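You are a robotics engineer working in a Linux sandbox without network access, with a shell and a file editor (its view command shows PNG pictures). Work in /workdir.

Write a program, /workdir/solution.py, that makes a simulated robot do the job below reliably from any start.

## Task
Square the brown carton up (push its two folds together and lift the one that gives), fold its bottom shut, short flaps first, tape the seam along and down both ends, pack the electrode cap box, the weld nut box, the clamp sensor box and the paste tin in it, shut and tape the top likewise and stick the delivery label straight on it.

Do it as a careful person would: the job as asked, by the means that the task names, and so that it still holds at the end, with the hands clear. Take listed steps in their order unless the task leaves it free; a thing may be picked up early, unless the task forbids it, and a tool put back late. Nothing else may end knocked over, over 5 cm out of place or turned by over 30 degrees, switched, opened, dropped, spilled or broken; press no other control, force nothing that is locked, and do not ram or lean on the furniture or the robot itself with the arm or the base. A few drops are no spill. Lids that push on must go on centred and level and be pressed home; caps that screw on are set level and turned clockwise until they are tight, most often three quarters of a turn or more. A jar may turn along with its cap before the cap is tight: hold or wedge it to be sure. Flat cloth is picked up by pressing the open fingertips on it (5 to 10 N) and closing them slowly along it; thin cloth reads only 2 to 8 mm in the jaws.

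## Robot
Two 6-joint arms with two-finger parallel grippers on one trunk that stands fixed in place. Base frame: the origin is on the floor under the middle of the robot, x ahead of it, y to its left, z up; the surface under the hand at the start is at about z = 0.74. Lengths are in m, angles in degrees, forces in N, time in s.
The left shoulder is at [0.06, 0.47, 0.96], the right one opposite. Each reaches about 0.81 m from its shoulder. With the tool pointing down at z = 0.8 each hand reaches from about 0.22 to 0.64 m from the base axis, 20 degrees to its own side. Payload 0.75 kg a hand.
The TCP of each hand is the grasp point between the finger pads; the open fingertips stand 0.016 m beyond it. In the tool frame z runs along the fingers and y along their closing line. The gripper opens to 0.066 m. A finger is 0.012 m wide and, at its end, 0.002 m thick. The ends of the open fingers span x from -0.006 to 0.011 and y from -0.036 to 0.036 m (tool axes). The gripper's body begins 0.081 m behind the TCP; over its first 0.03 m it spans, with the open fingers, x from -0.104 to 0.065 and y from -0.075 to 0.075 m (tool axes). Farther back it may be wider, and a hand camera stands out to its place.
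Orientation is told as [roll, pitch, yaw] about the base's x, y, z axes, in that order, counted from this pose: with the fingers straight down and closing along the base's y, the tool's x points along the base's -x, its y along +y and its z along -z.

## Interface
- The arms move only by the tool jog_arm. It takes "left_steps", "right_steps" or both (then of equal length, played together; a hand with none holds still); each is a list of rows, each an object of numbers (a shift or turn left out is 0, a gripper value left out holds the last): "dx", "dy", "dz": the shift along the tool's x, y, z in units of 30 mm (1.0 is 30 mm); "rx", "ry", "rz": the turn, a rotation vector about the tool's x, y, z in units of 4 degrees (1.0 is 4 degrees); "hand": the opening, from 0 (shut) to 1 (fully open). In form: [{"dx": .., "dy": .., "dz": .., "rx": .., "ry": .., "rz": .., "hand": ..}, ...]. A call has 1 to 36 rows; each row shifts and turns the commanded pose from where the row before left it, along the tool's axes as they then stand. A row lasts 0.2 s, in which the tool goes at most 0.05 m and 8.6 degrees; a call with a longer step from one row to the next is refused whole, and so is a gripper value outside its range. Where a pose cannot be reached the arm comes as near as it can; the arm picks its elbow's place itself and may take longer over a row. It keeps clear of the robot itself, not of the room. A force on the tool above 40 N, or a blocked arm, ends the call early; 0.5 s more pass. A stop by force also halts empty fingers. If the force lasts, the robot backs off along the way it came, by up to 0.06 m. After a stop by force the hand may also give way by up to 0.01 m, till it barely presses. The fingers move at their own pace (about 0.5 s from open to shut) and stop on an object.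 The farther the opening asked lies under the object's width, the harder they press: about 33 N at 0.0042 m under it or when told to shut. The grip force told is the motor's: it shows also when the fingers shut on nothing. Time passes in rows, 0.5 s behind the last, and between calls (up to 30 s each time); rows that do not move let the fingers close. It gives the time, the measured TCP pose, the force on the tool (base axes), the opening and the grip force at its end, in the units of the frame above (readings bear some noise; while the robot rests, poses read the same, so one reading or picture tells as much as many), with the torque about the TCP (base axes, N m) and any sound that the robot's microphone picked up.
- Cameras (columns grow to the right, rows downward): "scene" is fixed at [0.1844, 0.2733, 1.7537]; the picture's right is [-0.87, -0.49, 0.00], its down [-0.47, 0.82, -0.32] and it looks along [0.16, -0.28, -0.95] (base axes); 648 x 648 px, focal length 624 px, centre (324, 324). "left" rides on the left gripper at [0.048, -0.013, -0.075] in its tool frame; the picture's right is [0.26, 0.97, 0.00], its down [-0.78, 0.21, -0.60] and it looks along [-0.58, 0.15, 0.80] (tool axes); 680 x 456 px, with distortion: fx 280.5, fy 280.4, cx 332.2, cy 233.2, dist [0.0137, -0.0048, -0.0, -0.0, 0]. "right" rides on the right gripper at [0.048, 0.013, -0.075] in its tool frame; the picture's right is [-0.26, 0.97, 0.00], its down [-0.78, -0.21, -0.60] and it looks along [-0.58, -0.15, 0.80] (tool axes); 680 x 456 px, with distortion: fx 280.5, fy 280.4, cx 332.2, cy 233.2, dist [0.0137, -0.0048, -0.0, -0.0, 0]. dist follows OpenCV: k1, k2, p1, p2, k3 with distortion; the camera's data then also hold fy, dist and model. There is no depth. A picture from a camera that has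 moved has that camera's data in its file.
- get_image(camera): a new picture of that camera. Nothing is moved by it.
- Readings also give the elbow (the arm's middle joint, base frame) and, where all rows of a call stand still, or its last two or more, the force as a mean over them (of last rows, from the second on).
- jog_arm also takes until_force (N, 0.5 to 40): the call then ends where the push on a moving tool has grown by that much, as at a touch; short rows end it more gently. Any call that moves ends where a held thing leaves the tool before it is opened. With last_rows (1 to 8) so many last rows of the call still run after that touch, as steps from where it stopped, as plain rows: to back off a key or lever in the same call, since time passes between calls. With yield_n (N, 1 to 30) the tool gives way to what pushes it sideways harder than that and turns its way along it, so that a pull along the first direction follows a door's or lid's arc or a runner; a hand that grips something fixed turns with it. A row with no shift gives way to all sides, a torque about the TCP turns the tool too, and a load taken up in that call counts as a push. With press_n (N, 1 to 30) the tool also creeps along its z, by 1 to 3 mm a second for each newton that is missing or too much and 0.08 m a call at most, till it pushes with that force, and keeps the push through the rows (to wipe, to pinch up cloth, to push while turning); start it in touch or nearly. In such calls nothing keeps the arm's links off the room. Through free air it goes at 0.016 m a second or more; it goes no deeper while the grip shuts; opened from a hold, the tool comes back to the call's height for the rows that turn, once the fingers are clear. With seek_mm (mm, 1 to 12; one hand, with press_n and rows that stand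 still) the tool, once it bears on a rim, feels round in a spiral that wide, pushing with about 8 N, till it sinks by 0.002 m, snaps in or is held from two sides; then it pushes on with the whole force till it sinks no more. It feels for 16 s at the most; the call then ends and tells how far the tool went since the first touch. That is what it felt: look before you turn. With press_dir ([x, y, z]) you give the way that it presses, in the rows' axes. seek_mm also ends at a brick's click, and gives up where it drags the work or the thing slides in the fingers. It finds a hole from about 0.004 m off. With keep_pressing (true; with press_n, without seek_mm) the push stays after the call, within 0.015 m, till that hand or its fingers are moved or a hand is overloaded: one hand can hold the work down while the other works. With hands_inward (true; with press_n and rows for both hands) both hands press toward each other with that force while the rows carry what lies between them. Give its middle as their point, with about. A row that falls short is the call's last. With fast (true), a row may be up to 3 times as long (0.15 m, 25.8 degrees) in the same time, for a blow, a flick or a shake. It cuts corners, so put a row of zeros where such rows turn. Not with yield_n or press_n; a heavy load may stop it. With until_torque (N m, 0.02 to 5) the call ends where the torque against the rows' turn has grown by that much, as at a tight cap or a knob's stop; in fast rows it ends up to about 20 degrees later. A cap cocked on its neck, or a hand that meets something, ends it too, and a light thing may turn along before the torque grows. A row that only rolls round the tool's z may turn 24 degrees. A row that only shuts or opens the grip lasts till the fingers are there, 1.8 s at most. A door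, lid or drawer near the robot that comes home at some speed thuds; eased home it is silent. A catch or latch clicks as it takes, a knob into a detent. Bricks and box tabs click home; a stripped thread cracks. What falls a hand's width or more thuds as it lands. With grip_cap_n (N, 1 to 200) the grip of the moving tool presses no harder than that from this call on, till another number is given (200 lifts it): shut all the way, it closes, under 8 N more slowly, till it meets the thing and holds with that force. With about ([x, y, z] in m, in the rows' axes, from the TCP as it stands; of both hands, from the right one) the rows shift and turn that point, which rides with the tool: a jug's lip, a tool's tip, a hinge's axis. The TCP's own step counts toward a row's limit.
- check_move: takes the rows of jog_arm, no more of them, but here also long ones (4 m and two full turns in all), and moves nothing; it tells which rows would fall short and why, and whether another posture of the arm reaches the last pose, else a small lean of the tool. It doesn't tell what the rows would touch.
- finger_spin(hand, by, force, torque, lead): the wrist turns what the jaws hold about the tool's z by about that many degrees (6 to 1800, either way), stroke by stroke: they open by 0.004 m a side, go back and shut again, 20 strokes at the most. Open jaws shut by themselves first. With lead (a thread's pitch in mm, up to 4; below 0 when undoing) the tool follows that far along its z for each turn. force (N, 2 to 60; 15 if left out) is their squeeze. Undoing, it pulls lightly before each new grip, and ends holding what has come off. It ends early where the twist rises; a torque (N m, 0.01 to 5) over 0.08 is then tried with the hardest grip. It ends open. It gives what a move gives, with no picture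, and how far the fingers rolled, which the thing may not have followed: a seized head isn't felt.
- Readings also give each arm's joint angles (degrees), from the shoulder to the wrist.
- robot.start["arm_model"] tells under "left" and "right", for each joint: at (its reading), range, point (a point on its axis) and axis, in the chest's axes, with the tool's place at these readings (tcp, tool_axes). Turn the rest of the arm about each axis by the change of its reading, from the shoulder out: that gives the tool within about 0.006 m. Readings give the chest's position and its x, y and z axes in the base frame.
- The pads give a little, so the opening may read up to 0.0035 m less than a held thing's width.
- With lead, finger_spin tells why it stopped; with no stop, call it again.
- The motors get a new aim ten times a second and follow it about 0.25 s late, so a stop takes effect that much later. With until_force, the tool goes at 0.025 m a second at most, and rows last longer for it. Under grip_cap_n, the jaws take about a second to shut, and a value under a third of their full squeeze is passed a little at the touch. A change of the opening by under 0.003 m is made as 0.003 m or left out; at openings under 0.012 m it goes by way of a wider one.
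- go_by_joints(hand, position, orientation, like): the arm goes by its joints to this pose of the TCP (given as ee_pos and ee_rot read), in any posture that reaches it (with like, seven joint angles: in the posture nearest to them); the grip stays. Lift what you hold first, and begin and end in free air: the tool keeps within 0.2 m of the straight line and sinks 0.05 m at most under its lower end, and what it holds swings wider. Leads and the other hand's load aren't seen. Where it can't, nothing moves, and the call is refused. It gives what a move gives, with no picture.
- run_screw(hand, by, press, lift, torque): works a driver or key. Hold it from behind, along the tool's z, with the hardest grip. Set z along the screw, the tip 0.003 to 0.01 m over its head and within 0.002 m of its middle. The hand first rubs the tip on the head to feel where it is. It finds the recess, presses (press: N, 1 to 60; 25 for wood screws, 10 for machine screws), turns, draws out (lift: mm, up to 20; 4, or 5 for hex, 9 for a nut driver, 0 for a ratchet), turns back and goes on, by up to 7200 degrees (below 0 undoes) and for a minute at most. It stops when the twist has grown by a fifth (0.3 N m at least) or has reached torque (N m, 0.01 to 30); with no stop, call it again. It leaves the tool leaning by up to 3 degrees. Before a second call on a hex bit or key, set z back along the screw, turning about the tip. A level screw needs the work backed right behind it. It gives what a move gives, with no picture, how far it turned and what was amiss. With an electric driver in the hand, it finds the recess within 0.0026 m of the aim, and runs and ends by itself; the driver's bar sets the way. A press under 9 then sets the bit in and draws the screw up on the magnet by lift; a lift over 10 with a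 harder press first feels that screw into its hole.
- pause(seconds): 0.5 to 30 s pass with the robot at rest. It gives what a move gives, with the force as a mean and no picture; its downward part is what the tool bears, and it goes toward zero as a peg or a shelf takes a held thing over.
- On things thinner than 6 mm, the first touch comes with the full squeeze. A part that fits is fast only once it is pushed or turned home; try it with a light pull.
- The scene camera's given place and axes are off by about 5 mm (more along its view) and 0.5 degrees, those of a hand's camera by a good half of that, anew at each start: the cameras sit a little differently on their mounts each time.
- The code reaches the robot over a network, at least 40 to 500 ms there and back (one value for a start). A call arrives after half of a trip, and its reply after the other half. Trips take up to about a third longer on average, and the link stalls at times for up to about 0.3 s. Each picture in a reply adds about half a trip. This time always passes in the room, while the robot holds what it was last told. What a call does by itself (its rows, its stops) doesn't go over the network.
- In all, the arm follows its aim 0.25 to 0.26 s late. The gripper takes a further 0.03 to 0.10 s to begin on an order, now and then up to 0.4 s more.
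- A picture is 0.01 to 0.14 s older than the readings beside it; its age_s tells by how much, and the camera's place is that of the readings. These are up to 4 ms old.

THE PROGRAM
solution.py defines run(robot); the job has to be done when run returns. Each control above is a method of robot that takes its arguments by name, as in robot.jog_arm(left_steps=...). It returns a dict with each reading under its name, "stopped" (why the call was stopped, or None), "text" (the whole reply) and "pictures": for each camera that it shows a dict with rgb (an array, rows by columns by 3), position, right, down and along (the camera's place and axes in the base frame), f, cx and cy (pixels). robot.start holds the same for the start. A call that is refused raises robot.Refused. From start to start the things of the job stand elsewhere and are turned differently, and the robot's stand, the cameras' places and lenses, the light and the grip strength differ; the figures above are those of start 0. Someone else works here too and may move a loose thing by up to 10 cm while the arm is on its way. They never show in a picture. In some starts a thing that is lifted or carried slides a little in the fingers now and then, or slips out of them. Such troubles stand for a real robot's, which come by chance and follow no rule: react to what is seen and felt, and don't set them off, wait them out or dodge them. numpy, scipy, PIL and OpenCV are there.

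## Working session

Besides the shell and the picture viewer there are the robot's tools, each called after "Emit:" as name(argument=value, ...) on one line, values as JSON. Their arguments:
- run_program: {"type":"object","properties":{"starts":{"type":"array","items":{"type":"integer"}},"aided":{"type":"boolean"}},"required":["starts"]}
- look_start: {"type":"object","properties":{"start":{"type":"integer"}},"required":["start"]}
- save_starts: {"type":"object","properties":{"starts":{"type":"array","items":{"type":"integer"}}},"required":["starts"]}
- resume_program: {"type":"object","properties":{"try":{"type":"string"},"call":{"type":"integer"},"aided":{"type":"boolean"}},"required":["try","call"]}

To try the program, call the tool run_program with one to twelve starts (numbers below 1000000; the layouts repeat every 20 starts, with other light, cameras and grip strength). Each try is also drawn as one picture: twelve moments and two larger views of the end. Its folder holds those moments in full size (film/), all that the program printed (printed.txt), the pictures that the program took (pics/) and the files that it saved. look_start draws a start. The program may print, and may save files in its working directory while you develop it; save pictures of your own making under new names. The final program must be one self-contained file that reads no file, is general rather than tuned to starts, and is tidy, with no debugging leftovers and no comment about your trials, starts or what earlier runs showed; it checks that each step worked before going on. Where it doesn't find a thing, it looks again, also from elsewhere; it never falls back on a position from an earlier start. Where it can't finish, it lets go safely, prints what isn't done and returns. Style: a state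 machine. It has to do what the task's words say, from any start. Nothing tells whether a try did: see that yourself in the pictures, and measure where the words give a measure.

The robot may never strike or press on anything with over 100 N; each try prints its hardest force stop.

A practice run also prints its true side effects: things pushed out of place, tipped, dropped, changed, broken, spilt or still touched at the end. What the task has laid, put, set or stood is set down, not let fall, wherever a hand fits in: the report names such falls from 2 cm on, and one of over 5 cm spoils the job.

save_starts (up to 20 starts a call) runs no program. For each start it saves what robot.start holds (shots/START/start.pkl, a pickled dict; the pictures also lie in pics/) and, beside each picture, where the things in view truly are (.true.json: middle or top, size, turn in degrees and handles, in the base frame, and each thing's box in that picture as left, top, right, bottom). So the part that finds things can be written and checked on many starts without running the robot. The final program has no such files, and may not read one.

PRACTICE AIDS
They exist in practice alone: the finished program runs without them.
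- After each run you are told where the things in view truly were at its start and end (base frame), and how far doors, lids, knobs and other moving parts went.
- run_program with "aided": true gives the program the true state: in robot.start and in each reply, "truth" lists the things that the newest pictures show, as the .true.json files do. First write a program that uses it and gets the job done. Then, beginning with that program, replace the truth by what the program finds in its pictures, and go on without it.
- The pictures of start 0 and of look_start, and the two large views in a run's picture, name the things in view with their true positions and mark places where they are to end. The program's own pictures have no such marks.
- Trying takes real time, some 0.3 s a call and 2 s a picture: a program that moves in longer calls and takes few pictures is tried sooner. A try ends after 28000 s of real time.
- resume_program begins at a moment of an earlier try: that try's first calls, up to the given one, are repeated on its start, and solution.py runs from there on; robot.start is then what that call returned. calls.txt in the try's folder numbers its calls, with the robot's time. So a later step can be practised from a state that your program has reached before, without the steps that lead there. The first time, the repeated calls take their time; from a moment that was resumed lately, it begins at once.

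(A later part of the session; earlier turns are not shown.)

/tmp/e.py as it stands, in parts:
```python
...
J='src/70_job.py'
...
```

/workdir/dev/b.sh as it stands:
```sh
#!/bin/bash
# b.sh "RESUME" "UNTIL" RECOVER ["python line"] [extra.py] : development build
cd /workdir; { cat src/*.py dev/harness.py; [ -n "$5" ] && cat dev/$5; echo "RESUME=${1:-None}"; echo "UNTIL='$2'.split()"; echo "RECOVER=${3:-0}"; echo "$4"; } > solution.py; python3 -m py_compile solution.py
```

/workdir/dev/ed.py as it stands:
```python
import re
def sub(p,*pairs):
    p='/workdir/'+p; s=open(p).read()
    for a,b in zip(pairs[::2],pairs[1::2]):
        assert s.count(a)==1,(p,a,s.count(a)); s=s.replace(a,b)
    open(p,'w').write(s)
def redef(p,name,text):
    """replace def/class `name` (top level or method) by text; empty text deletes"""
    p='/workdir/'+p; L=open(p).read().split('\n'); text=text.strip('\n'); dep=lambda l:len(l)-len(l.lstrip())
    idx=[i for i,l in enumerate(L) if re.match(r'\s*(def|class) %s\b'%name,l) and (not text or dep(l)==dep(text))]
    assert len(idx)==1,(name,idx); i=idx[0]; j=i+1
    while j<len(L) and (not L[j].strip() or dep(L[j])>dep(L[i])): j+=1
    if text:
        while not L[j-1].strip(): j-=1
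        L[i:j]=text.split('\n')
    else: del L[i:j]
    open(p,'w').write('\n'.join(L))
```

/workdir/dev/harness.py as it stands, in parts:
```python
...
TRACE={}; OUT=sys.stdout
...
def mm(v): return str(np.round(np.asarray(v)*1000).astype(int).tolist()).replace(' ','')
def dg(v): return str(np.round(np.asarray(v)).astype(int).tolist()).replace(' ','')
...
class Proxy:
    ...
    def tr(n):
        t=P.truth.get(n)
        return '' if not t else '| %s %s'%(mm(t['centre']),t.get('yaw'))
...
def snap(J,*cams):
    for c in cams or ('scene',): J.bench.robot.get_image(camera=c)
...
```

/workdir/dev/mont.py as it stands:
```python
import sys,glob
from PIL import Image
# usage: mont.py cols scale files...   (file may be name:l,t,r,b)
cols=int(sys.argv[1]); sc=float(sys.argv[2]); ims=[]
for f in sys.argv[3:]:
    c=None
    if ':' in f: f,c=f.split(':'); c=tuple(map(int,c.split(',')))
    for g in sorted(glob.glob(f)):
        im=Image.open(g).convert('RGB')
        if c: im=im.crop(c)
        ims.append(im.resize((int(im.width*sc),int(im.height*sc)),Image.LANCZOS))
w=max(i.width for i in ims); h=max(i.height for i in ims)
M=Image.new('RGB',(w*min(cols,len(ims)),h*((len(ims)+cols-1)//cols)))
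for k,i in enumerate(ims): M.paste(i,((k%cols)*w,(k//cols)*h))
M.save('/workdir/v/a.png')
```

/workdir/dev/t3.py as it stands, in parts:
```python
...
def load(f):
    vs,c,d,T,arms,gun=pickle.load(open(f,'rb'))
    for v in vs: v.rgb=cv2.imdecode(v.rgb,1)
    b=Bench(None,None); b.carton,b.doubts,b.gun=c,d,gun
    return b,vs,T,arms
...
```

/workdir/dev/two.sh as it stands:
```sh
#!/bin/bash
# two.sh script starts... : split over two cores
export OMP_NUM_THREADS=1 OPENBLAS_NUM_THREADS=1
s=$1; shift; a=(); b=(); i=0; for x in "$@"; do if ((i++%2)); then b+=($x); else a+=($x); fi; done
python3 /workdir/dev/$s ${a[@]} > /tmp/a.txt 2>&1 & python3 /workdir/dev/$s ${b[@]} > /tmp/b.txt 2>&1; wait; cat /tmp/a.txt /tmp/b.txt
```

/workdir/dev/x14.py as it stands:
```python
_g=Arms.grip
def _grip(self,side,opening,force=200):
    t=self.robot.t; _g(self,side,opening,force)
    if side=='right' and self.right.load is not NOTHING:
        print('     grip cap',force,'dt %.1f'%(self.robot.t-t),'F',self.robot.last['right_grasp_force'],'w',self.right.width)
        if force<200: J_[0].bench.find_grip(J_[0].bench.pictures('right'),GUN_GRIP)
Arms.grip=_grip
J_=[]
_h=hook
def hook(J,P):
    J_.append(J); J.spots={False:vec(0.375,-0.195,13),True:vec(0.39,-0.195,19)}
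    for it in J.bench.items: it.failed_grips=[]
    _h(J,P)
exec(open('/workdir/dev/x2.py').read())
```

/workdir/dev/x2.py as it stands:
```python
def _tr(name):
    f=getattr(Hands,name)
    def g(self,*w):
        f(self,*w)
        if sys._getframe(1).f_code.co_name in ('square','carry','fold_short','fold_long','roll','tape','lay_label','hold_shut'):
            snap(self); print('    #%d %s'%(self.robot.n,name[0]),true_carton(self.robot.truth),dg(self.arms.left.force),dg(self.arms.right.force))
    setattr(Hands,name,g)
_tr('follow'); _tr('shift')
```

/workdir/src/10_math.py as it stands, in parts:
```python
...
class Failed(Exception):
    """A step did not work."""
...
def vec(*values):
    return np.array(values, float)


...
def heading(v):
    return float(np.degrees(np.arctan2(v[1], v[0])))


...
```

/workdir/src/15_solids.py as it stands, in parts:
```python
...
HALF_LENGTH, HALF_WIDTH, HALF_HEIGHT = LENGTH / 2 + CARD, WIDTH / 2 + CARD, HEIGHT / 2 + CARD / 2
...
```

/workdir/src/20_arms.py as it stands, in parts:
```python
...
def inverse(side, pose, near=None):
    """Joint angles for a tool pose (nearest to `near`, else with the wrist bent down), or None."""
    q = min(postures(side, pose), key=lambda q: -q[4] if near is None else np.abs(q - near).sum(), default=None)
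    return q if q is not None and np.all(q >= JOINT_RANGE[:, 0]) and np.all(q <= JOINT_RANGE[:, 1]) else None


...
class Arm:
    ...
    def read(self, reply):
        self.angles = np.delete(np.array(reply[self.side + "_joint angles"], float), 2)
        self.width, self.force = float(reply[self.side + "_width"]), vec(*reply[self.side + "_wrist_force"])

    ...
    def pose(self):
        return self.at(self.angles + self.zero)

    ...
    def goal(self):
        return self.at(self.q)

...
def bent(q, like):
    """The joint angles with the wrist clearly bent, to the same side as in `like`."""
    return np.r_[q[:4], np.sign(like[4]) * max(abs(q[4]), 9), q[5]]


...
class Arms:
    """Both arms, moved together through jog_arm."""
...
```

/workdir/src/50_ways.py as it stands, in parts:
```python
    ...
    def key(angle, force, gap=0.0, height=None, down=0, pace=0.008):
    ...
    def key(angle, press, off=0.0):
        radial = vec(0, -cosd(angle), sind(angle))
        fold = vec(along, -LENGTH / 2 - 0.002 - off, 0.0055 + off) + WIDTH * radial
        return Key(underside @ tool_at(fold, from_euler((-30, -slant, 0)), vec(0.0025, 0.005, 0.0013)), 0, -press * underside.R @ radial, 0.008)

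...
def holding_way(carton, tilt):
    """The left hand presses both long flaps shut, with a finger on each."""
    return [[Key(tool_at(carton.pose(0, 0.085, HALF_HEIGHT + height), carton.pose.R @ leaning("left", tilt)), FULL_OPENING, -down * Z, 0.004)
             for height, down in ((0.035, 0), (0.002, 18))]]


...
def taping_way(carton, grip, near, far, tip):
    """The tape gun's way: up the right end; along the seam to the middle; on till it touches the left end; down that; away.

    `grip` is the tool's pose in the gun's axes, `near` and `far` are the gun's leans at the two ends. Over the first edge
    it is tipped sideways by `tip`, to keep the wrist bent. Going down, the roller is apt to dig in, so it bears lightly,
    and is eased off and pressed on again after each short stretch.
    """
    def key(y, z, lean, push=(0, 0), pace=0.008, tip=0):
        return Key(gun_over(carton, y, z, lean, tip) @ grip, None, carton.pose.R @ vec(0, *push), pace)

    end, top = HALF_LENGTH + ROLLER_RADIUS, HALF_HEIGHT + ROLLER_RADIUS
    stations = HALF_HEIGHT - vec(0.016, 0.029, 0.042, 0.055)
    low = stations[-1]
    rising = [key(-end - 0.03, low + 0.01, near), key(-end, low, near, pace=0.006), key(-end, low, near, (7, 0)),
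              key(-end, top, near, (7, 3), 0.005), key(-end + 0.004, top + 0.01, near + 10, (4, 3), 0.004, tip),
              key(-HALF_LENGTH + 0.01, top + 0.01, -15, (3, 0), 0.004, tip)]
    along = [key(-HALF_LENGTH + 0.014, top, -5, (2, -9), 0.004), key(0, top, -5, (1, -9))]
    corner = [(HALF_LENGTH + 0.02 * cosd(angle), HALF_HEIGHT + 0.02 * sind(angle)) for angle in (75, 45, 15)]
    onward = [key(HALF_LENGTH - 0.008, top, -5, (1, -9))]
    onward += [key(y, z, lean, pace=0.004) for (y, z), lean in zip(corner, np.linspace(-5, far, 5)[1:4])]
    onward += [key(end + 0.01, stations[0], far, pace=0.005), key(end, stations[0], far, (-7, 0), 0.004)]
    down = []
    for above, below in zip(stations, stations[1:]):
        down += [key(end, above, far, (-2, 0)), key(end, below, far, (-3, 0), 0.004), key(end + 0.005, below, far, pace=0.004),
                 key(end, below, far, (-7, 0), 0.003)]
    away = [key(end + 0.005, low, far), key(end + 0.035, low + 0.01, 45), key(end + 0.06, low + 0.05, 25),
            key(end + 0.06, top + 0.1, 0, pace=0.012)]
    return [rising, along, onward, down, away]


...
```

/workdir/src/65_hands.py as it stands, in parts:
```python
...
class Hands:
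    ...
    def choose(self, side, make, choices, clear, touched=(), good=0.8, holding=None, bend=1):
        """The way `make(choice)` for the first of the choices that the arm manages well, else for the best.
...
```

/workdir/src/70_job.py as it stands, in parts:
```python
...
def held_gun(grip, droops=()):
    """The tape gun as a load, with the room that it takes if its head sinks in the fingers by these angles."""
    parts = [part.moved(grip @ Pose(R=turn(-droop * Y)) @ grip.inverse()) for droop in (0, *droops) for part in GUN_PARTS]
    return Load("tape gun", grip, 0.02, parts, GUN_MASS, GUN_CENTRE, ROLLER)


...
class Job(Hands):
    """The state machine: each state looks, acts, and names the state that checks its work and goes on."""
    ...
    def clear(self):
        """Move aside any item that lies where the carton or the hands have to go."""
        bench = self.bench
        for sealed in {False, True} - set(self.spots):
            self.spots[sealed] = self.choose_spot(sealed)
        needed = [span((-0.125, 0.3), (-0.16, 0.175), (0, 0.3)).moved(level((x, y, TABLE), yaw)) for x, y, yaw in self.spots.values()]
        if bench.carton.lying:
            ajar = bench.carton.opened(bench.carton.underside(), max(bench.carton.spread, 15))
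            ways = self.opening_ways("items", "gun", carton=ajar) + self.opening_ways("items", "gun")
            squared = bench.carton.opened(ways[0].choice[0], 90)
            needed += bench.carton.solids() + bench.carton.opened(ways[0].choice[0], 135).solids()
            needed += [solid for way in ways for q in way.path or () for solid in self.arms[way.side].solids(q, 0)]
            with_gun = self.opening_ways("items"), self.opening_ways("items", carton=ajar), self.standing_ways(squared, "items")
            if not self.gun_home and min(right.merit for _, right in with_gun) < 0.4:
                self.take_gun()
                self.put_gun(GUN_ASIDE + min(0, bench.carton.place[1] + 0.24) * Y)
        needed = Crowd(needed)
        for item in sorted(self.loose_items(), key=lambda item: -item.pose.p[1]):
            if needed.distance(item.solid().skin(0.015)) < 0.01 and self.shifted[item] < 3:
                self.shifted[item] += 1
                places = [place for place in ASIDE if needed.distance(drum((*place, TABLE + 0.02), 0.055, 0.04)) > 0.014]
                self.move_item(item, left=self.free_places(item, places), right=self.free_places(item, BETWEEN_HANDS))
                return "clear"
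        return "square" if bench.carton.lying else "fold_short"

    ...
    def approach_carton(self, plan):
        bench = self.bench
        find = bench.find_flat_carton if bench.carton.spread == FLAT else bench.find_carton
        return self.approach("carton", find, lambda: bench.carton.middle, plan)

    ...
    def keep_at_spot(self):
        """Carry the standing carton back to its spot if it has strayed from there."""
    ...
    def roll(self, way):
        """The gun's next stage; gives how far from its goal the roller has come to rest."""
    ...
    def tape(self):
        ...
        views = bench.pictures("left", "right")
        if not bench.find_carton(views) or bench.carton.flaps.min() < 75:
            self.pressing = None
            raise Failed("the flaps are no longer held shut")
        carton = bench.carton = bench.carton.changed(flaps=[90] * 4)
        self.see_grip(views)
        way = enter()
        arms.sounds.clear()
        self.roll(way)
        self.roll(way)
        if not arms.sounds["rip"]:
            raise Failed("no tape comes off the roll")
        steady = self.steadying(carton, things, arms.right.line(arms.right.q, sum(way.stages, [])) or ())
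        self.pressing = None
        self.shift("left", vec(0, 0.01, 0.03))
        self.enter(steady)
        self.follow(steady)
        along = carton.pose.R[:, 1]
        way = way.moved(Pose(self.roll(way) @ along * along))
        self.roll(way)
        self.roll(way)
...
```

```bash
cd /workdir; python - <<'E'
exec(open('/workdir/dev/ed.py').read())
sub('src/50_ways.py','''    it is tipped sideways by `tip`, to keep the wrist bent. Going down, the roller is apt to dig in, so it bears lightly,
    and is eased off and pressed on again after each short stretch.
''','''    it is tipped sideways by `tip`, to keep the wrist bent. On the ends, the roller's drag would pry the gun from the fingers
    or dig it in, so there it bears lightly, and is pressed on after each short stretch.
''','''    rising = [key(-end - 0.03, low + 0.01, near), key(-end, low, near, pace=0.006), key(-end, low, near, (7, 0)),
              key(-end, top, near, (7, 3), 0.005), key(-end + 0.004, top + 0.01, near + 10, (4, 3), 0.004, tip),
              key(-HALF_LENGTH + 0.01, top + 0.01, -15, (3, 0), 0.004, tip)]
''','''    rising = [key(-end - 0.03, HALF_HEIGHT - 0.04, near)]
    for z in HALF_HEIGHT - vec(0.042, 0.033, 0.024, 0.015, 0.006):
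        rising += [key(-end - 0.002, z, near, pace=0.005), key(-end, z, near, (9, -2)), key(-end, z, near, (9, -2)), key(-end - 0.002, z, near)]
    rising += [key(-end, top, near, (5, 3), 0.005), key(-end + 0.004, top + 0.01, near + 10, (4, 3), 0.004, tip),
               key(-HALF_LENGTH + 0.01, top + 0.01, -15, (3, 0), 0.004, tip)]
''')
E
cat > dev/x15.py <<'E'
exec(open('/workdir/dev/x14.py').read())
def trace(J,P,every=1,cams=('scene',)):
    fo=Arms.follow
    def follow(self,**tr):
        n=len(next(iter(tr.values())))
        if n<20 or 'right' not in tr: return fo(self,**tr)
        for i,j in zip((0,3,7,11,15,19),(3,7,11,15,19,99)):
            fo(self,**{s:k[i:j] for s,k in tr.items()}); snap(J,*cams)
            a=self.right; C=J.bench.carton.pose.inverse(); T=P.truth['red tape gun']; d=np.array(T['centre'])-T['handles'][0]
            print('     #%d k%d'%(P.n,i),'roller',mm(C(a.pose(a.load.point))),'goal',mm(C(a.goal(a.load.point))),'F',dg(a.force),'lean %.1f'%(9.8+heading((-d[2],np.hypot(*d[:2])))),T['yaw'],a.width)
    Arms.follow=follow
    return lambda: setattr(Arms,'follow',fo)
TRACE['tape']=(1,('scene',))
Job.taping=lambda self,carton,grip,things: self.choose("right", lambda choice: taping_way(carton, grip, *choice), [(-43,60,t) for t in (0,10,-10)], things, good=0.55, holding=held_gun(grip))
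E
dev/b.sh "('102_start13',210)" "turn_over recover" 0 "" x15.py
```

```text
(no output)
```

Emit:
resume_program(try="102_start13", call=210, aided=true)

```text
start 13: the program ran to its end; ended at 592 s after 83 calls; force stops 0; side effects: none; picture: runs/111_start13/film.png
truly, at the start (base frame, m): electrode cap box middle [0.307, 0.05, 0.754], turned 8.0 degrees; brown carton inside top [0.27, -0.136, 0.828], turned -74.0 degrees; weld nut box middle [0.282, 0.168, 0.759], turned 39.0 degrees; clamp sensor box middle [0.429, 0.094, 0.757], turned -162.0 degrees; paste tin middle [0.392, 0.299, 0.758], turned 145.0 degrees; delivery label middle [0.56, 0.185, 0.815], turned -104.0 degrees; brown carton left wall middle [0.303, -0.09, 0.749], turned to 2.0 degrees (shut 90.0, open 0.0); brown carton left top flap middle [0.39, -0.065, 0.749], turned to 0.0 degrees (shut 90.0, open 0.0); brown carton front top flap middle [0.403, -0.098, 0.742], turned to 0.0 degrees (shut 90.0, open 0.0); brown carton left bottom flap middle [0.217, -0.115, 0.749], turned to 0.0 degrees (shut 90.0, open 0.0); brown carton front bottom flap middle [0.223, -0.149, 0.742], turned to 0.0 degrees (shut 90.0, open 0.0); brown carton back wall middle [0.36, -0.287, 0.752], turned to 178.0 degrees (shut 90.0, open 0.0); brown carton back top flap middle [0.45, -0.261, 0.752], turned to 0.0 degrees (shut 90.0, open 0.0); brown carton back bottom flap middle [0.27, -0.313, 0.752], turned to 0.0 degrees (shut 90.0, open 0.0); label feeder middle [0.585, 0.179, 0.777], turned -104.0 degrees
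truly, at the end (base frame, m): brown carton middle [0.278, -0.223, 0.876], turned -76.0 degrees; electrode cap box middle [0.282, 0.242, 0.754], turned 0.0 degrees; brown carton inside top [0.362, -0.202, 0.921], turned -76.0 degrees; weld nut box middle [0.359, 0.162, 0.759], turned 0.0 degrees; clamp sensor box middle [0.429, 0.094, 0.757], turned -162.0 degrees; paste tin middle [0.392, 0.299, 0.758], turned 145.0 degrees; delivery label middle [0.56, 0.185, 0.815], turned -104.0 degrees; brown carton left wall middle [0.333, -0.086, 0.876], turned to 88.0 degrees (shut 90.0, open 0.0); brown carton right wall middle [0.393, -0.323, 0.876], turned to 88.0 degrees (shut 90.0, open 0.0); brown carton left bottom flap middle [0.342, -0.128, 0.923], turned to 89.9 degrees (shut 90.0, open 0.0); brown carton right bottom flap middle [0.383, -0.28, 0.923], turned to 89.9 degrees (shut 90.0, open 0.0); brown carton left top flap middle [0.333, -0.086, 0.787], turned to 0.0 degrees (shut 90.0, open 0.0); brown carton right top flap middle [0.392, -0.323, 0.787], turned to -0.0 degrees (shut 90.0, open 0.0); brown carton back bottom flap middle [0.406, -0.197, 0.927], turned to 90.2 degrees (shut 90.0, open 0.0); brown carton front bottom flap middle [0.32, -0.212, 0.927], turned to 90.2 degrees (shut 90.0, open 0.0); brown carton back wall middle [0.448, -0.186, 0.876], turned to 92.0 degrees (shut 90.0, open 0.0)
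truly, parts that move: brown carton left wall turns from 90 (shut) to 0 (open) degrees: 2 at the start, 2 to 88 on the way, 88 at the end; brown carton left top flap turns from 90 (shut) to 0 (open) degrees: 0 at the start, 0 to 0 on the way, 0 at the end; brown carton front top flap turns from 90 (shut) to 0 (open) degrees: 0 at the start, -2.9 to 0 on the way, -1.7 at the end; brown carton left bottom flap turns from 90 (shut) to 0 (open) degrees: 0 at the start, 0 to 90 on the way, 89.9 at the end; brown carton front bottom flap turns from 90 (shut) to 0 (open) degrees: 0 at the start, 0 to 90.3 on the way, 90.2 at the end; brown carton back wall turns from 90 (shut) to 0 (open) degrees: 178 at the start, 92 to 178 on the way, 92 at the end; brown carton back top flap turns from 90 (shut) to 0 (open) degrees: 0 at the start, 0 to 2.3 on the way, 2 at the end; brown carton back bottom flap turns from 90 (shut) to 0 (open) degrees: 0 at the start, 0 to 90.3 on the way, 90.2 at the end
```

```bash
cd /workdir; sed -n '/== tape/,$p' runs/111_start13/log.txt | cut -c1-360; P=runs/111_start13/pics;  python dev/mont.py 2 0.9 $(ls $P/*right.png | tail -1) $(ls $P/*left.png | tail -1)
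```

```text
#243 t484 cpu2 pic18 == tape
   #243 enter r 0.7 (-43,60,0)
   #247 t488 carton ok (363,-202,14.7) sp87 [90,87,91,90] | (363,-204,14.0) z876 sp88.0 b[90,90,90,90] t[-3,0,2,0]
   #247 t488 grip ok [-7,-2,0] [ 1.2  6.2 -1.2]
   #247 enter r 0.6 (-43,60,0)
     #250 k0 roller [-8,-128,-1] goal [0,-136,11] F [8,-10,-10] lean 36.8 108.0 0.0222
   NOTE #251 t497 heard: rip
     #252 k3 roller [-6,-130,9] goal [0,-136,19] F [9,-8,-8] lean 37.6 107.0 0.022
   NOTE #253 t499 heard: rip
     #254 k7 roller [-5,-130,20] goal [0,-136,29] F [9,-9,-8] lean 37.4 107.0 0.022
   NOTE #255 t502 heard: rip
     #256 k11 roller [-4,-129,28] goal [0,-136,37] F [9,-10,-6] lean 36.6 107.0 0.0222
   NOTE #257 t505 heard: rip
     #258 k15 roller [-4,-131,36] goal [0,-136,47] F [8,-7,-4] lean 36.6 106.0 0.022
     #260 k19 roller [-3,-106,68] goal [0,-114,75] F [2,-3,-11] lean 13.8 107.0 0.0217
    #261 f (363,-204,14.3) z876 sp88.0 b[90,90,90,90] t[-3,0,2,0] [-2,4,27] [2,-3,-11]
   NOTE #262 t515 heard: rip, rip, rip, rip
    #263 f (363,-204,14.3) z876 sp88.0 b[90,90,90,90] t[-3,0,2,0] [-2,3,26] [-2,-7,4]
    #265 s (363,-204,13.8) z876 sp88.0 b[90,90,90,90] t[-3,0,2,0] [8,-17,-1] [-1,-7,4]
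   #265 enter l 1.0 (0.066,-30,74)
    #268 f (363,-204,14.3) z876 sp88.0 b[90,90,90,90] t[-3,0,2,0] [3,1,21] [1,-3,6]
   NOTE #269 t535 heard: rip, rip, rip, rip
    #270 f (364,-204,14.3) z876 sp88.0 b[90,90,90,90] t[-2,0,2,0] [0,1,21] [1,23,-8]
   NOTE #271 t542 heard: rip
    #272 f (364,-204,13.8) z876 sp88.0 b[90,90,90,90] t[-2,0,2,0] [-1,1,20] [0,22,-10]
   NOTE #273 t547 heard: snap
    #274 f (364,-204,13.8) z876 sp88.0 b[90,90,90,90] t[-2,0,2,0] [0,1,21] [3,14,-1]
    #276 s (363,-205,14.2) z876 sp88.0 b[90,90,90,90] t[-2,0,2,0] [2,-3,-6] [1,12,-2]
#276 t550 cpu3 pic35 == return_gun
   #276 enter r 1.0 (P[50,0,5][0,0,180],0)
     grip cap 200 dt 2.0 F 0.1 w 0.0458
#283 t579 cpu3 pic35 == check_tape
   #288 t586 carton ok (365,-206,14.1) sp88 [90,90,88,90] | (363,-205,14.2) z876 sp88.0 b[90,90,90,90]
{'seam': [[0.42, 0.51, 0.11], [0.37, 0.51, 0.08], [0.33, 0.53, 0.09], [0.31, 0.56, 0.21], [0.27, 0.54, 0.33], [0.24, 0.58, 0.36], [0.21, 0.59, 0.4], [0.16, 0.58, 0.49]], 'left end': [[0.14, 0.44, 0], [0.11, 0.43, 0]], 'right end': [[0, 0, 0.34], [0, 0, 0.33]]}
#293 t591 cpu4 pic41 == turn_over
end #293 t591 cpu4
```

View /workdir/v/a.png

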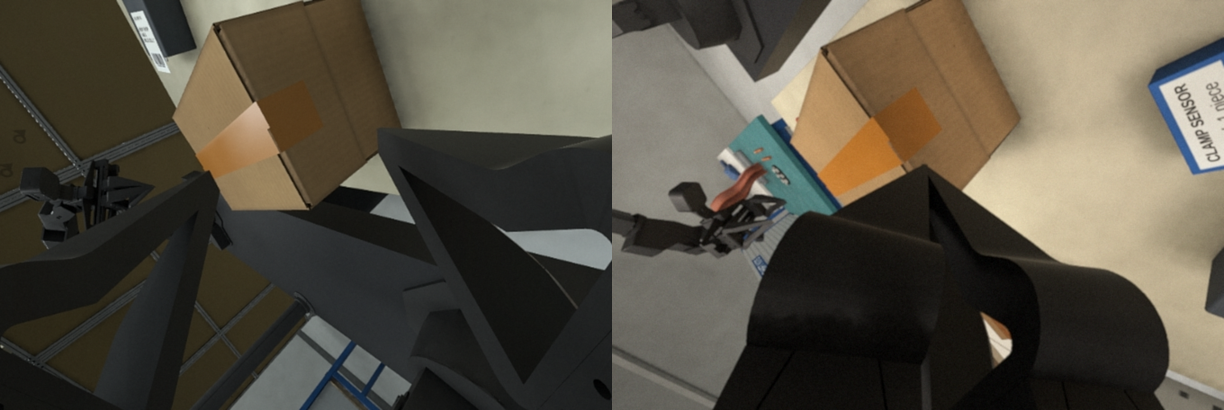

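```bash
cd /workdir; sed -i 's/HALF_HEIGHT - vec(0.042, 0.033, 0.024, 0.015, 0.006)/HALF_HEIGHT - vec(0.037, 0.028, 0.019, 0.01, 0.002)/; s/key(-end - 0.03, HALF_HEIGHT - 0.04, near)/key(-end - 0.03, HALF_HEIGHT - 0.035, near)/' src/50_ways.py; cut -c1-130 runs/105_start13/log.txt | sed -n '75,150p' | grep -v "grip \|gun ok"; sed -n '/^def steadying_way/,/^def [a-z_]*(/p' src/50_ways.py
```

```text
    #336 s (366,-208,14.3) z876 sp88.1 b[90,90,90,90] [9,-16,-2] [-1,-5,4]
   #336 enter l 1.0 (0.066,-30,74)
    #339 f (366,-208,14.5) z876 sp88.1 b[90,90,90,90] [8,-9,19] [1,-4,6]
   NOTE #340 t677 heard: rip, rip, rip
    #341 f (370,-209,16.3) z876 sp88.1 b[90,90,90,90] [5,-6,20] [-1,22,-8]
   NOTE #342 t684 heard: rip
    #343 f (384,-213,21.9) z877 sp88.1 b[90,90,90,90] [3,-5,19] [0,16,-10]
   NOTE #344 t690 heard: snap
    #345 f (384,-214,22.0) z877 sp88.1 b[90,90,90,90] [0,-2,20] [2,11,-4]
    #347 s (384,-214,22.5) z876 sp88.1 b[90,90,90,90] [2,-3,-6] [1,10,-4]
#347 t692 cpu8 pic67 == return_gun
   #347 enter r 1.0 (P[50,0,5][0,0,180],0)
#354 t722 cpu8 pic67 == check_tape
   #359 t728 carton ok (385,-214,22.4) sp87 [88,90,87,90] | (384,-214,22.5) z876 sp88.1 b[90,90,90,90]
{'seam': [[0.48, 0.51, 0.09], [0.44, 0.51, 0.13], [0.41, 0.54, 0.2], [0.38, 0.58, 0.29], [0.33, 0.57, 0.36], [0.29, 0.6, 0.4], [0.
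hold_shut: there is no tape on the right end
#364 t734 cpu9 pic73 == recover
#366 t738 cpu9 pic73 == hold_shut
   #366 enter l 1.0 42
   #369 t742 carton ok (385,-213,22.6) sp88 [88,90,88,90] | (384,-214,22.5) z876 sp88.1 b[90,90,90,90]
    #371 f (384,-216,22.3) z876 sp88.1 b[90,90,90,90] [2,-3,29] [-4,1,0]
#371 t745 cpu9 pic76 == fetch_gun
   #374 enter r 1.0 (P[50,0,5][0,0,180],0)
#380 t761 cpu9 pic80 == seat_gun
   #380 enter r 1.0 (-0.2,0.1)
#403 t786 cpu11 pic94 == tape
   #403 enter r 0.9 (-50,60,0)
   #407 t791 carton ok (386,-214,22.7) sp87 [89,90,90,90] | (384,-216,22.5) z876 sp88.1 b[90,90,90,90]
   #407 enter r 0.9 (-50,60,0)
    #410 f (384,-216,22.5) z876 sp88.1 b[90,90,90,90] [0,3,26] [12,-1,-4]
   NOTE #411 t805 heard: rip, rip, rip
    #412 f (384,-216,22.5) z876 sp88.1 b[90,90,90,90] [-1,4,26] [-2,-6,4]
    #414 s (384,-216,22.5) z876 sp88.1 b[90,90,90,90] [2,-6,-6] [-2,-6,5]
   #414 enter l 1.0 (0.066,-30,74)
    #417 f (384,-216,22.5) z876 sp88.1 b[90,90,90,90] [6,-5,19] [0,-3,5]
   NOTE #418 t825 heard: rip, rip, rip, rip
    #419 f (391,-217,24.9) z876 sp88.1 b[90,90,90,90] [4,-4,18] [0,19,-8]
    #421 f (404,-219,30.4) z877 sp88.1 b[90,90,90,90] [3,-4,18] [-1,17,-9]
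   NOTE #422 t838 heard: snap
    #423 f (405,-219,30.6) z877 sp88.1 b[90,90,90,90] [1,-2,19] [-1,5,-9]
    #425 s (405,-220,30.7) z876 sp88.1 b[90,90,90,90] [2,-2,-7] [0,4,-10]
#425 t840 cpu12 pic105 == return_gun
   #425 enter r 1.0 (P[50,0,5][0,0,180],0)
#432 t870 cpu13 pic105 == check_tape
   #437 t876 carton ok (407,-220,31.0) sp88 [87,91,91,90] | (405,-220,30.7) z876 sp88.1 b[90,90,90,90]
{'seam': [[0.54, 0.53, 0.15], [0.5, 0.53, 0.21], [0.47, 0.56, 0.29], [0.44, 0.57, 0.35], [0.39, 0.58, 0.44], [0.33, 0.62, 0.51], [
hold_shut: there is no tape on the right end
#442 t883 cpu13 pic111 == recover
#444 t887 cpu13 pic111 == hold_shut
   #444 enter l 1.0 50
   #447 t891 carton ok (407,-218,31.3) sp88 [88,90,88,90] | (405,-220,30.7) z876 sp88.1 b[90,90,90,90]
    #449 f (405,-220,30.7) z876 sp88.1 b[90,90,90,90] [1,-5,24] [-6,2,0]
#449 t894 cpu14 pic114 == fetch_gun
   #452 enter r 1.0 (P[50,0,5][0,0,180],0)
#458 t911 cpu14 pic118 == seat_gun
   #458 enter r 1.0 (-0.2,0.1)
def steadying_way(carton, across, bearing, tilt):
    """The left hand bears on the end of a long flap, clear of the seam; with its flank, since a fingertip would dig in."""
    R = carton.pose.R @ turn(bearing * Z) @ leaning("left", tilt, -90)
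    return [[Key(tool_at(carton.pose(across, 0.098, HALF_HEIGHT + height), R), 0, -down * Z, pace)
             for height, down, pace in ((0.03, 0, 0.01), (0.005, 0, 0.008), (0.005, 15, 0.008))]]


def gun_over(carton, y, z, lean, tip=0):
```

```bash
cd /workdir; python - <<'E'
exec(open('/workdir/dev/ed.py').read())
sub('src/50_ways.py','''    rising += [key(-end, top, near, (5, 3), 0.005), key(-end + 0.004, top + 0.01, near + 10, (4, 3), 0.004, tip),
               key(-HALF_LENGTH + 0.01, top + 0.01, -15, (3, 0), 0.004, tip)]
    along = [key(-HALF_LENGTH + 0.014, top, -5, (2, -9), 0.004), key(0, top, -5, (1, -9))]
''','''    along = [key(-end, top, near, (5, 3), 0.005), key(-end + 0.004, top + 0.01, near + 10, (4, 3), 0.004, tip),
             key(-HALF_LENGTH + 0.01, top + 0.01, -15, (3, 0), 0.004, tip), key(-HALF_LENGTH + 0.014, top, -5, (2, -9), 0.004),
             key(0, top, -5, (1, -9))]
''',"up the right end; along the seam to the middle;","up the right end; over its edge and along the seam to the middle;")
sub('src/70_job.py','''        self.roll(way)
        self.roll(way)
        if not arms.sounds["rip"]:
            raise Failed("no tape comes off the roll")
''','''        self.roll(way)
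        if not arms.sounds["rip"]:
            raise Failed("no tape comes off the roll")
        self.roll(way)
''','''        bench = self.bench
        self.follow(*self.approach_carton(lambda: [self.choose("left", lambda tilt: holding_way(''','''        bench = self.bench
        self.keep_at_spot()
        self.follow(*self.approach_carton(lambda: [self.choose("left", lambda tilt: holding_way(''')
E
sed -n '/^def taping_way/,/^def [a-z_]*(/p' src/50_ways.py; cat dev/dr.sh; timeout 500 dev/dr.sh 0 2 4 6 9 11 13 14 2>&1 | tail -20
```

```text
def taping_way(carton, grip, near, far, tip):
    """The tape gun's way: up the right end; over its edge and along the seam to the middle; on till it touches the left end; down that; away.

    `grip` is the tool's pose in the gun's axes, `near` and `far` are the gun's leans at the two ends. Over the first edge
    it is tipped sideways by `tip`, to keep the wrist bent. On the ends, the roller's drag would pry the gun from the fingers
    or dig it in, so there it bears lightly, and is pressed on after each short stretch.
    """
    def key(y, z, lean, push=(0, 0), pace=0.008, tip=0):
        return Key(gun_over(carton, y, z, lean, tip) @ grip, None, carton.pose.R @ vec(0, *push), pace)

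    end, top = HALF_LENGTH + ROLLER_RADIUS, HALF_HEIGHT + ROLLER_RADIUS
    stations = HALF_HEIGHT - vec(0.016, 0.029, 0.042, 0.055)
    low = stations[-1]
    rising = [key(-end - 0.03, HALF_HEIGHT - 0.035, near)]
    for z in HALF_HEIGHT - vec(0.037, 0.028, 0.019, 0.01, 0.002):
        rising += [key(-end - 0.002, z, near, pace=0.005), key(-end, z, near, (9, -2)), key(-end, z, near, (9, -2)), key(-end - 0.002, z, near)]
    along = [key(-end, top, near, (5, 3), 0.005), key(-end + 0.004, top + 0.01, near + 10, (4, 3), 0.004, tip),
             key(-HALF_LENGTH + 0.01, top + 0.01, -15, (3, 0), 0.004, tip), key(-HALF_LENGTH + 0.014, top, -5, (2, -9), 0.004),
             key(0, top, -5, (1, -9))]
    corner = [(HALF_LENGTH + 0.02 * cosd(angle), HALF_HEIGHT + 0.02 * sind(angle)) for angle in (75, 45, 15)]
    onward = [key(HALF_LENGTH - 0.008, top, -5, (1, -9))]
    onward += [key(y, z, lean, pace=0.004) for (y, z), lean in zip(corner, np.linspace(-5, far, 5)[1:4])]
    onward += [key(end + 0.01, stations[0], far, pace=0.005), key(end, stations[0], far, (-7, 0), 0.004)]
    down = []
    for above, below in zip(stations, stations[1:]):
        down += [key(end, above, far, (-2, 0)), key(end, below, far, (-3, 0), 0.004), key(end + 0.005, below, far, pace=0.004),
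                 key(end, below, far, (-7, 0), 0.003)]
    away = [key(end + 0.005, low, far), key(end + 0.035, low + 0.01, 45), key(end + 0.06, low + 0.05, 25),
            key(end + 0.06, top + 0.1, 0, pace=0.012)]
    return [rising, along, onward, down, away]


def lowering_way(pose, opening, height=0.08):
LIM=${LIM:-0.4} /workdir/dev/two.sh dry.py "$@" | grep -v -E 'slack|slant' | sed -E 's/ (pack|clear): >[a-z]+( >[a-z]+)*//g; s/ r0.4table@8.9//g; s/ rows[0-9]+//; s/, /,/g' | cut -c1-170
0 [375,-195,13] [390,-195,19] 12s
4 [375,-195,13] [390,-195,19] 16s square: PARKlw PARKrw PARKlw
9 [375,-195,13] [390,-195,19] 14s
13 [375,-195,13] [390,-195,19] 13s
2 [375,-195,13] [390,-195,19] 11s
6 [375,-195,13] [390,-195,19] 15s
11 [375,-195,13] [360,-180,19] 17s
14 [375,-195,13] [390,-195,19] 15s
```

```bash
cd /workdir; dev/b.sh None "" 1 "" x2.py
```

```text
(no output)
```

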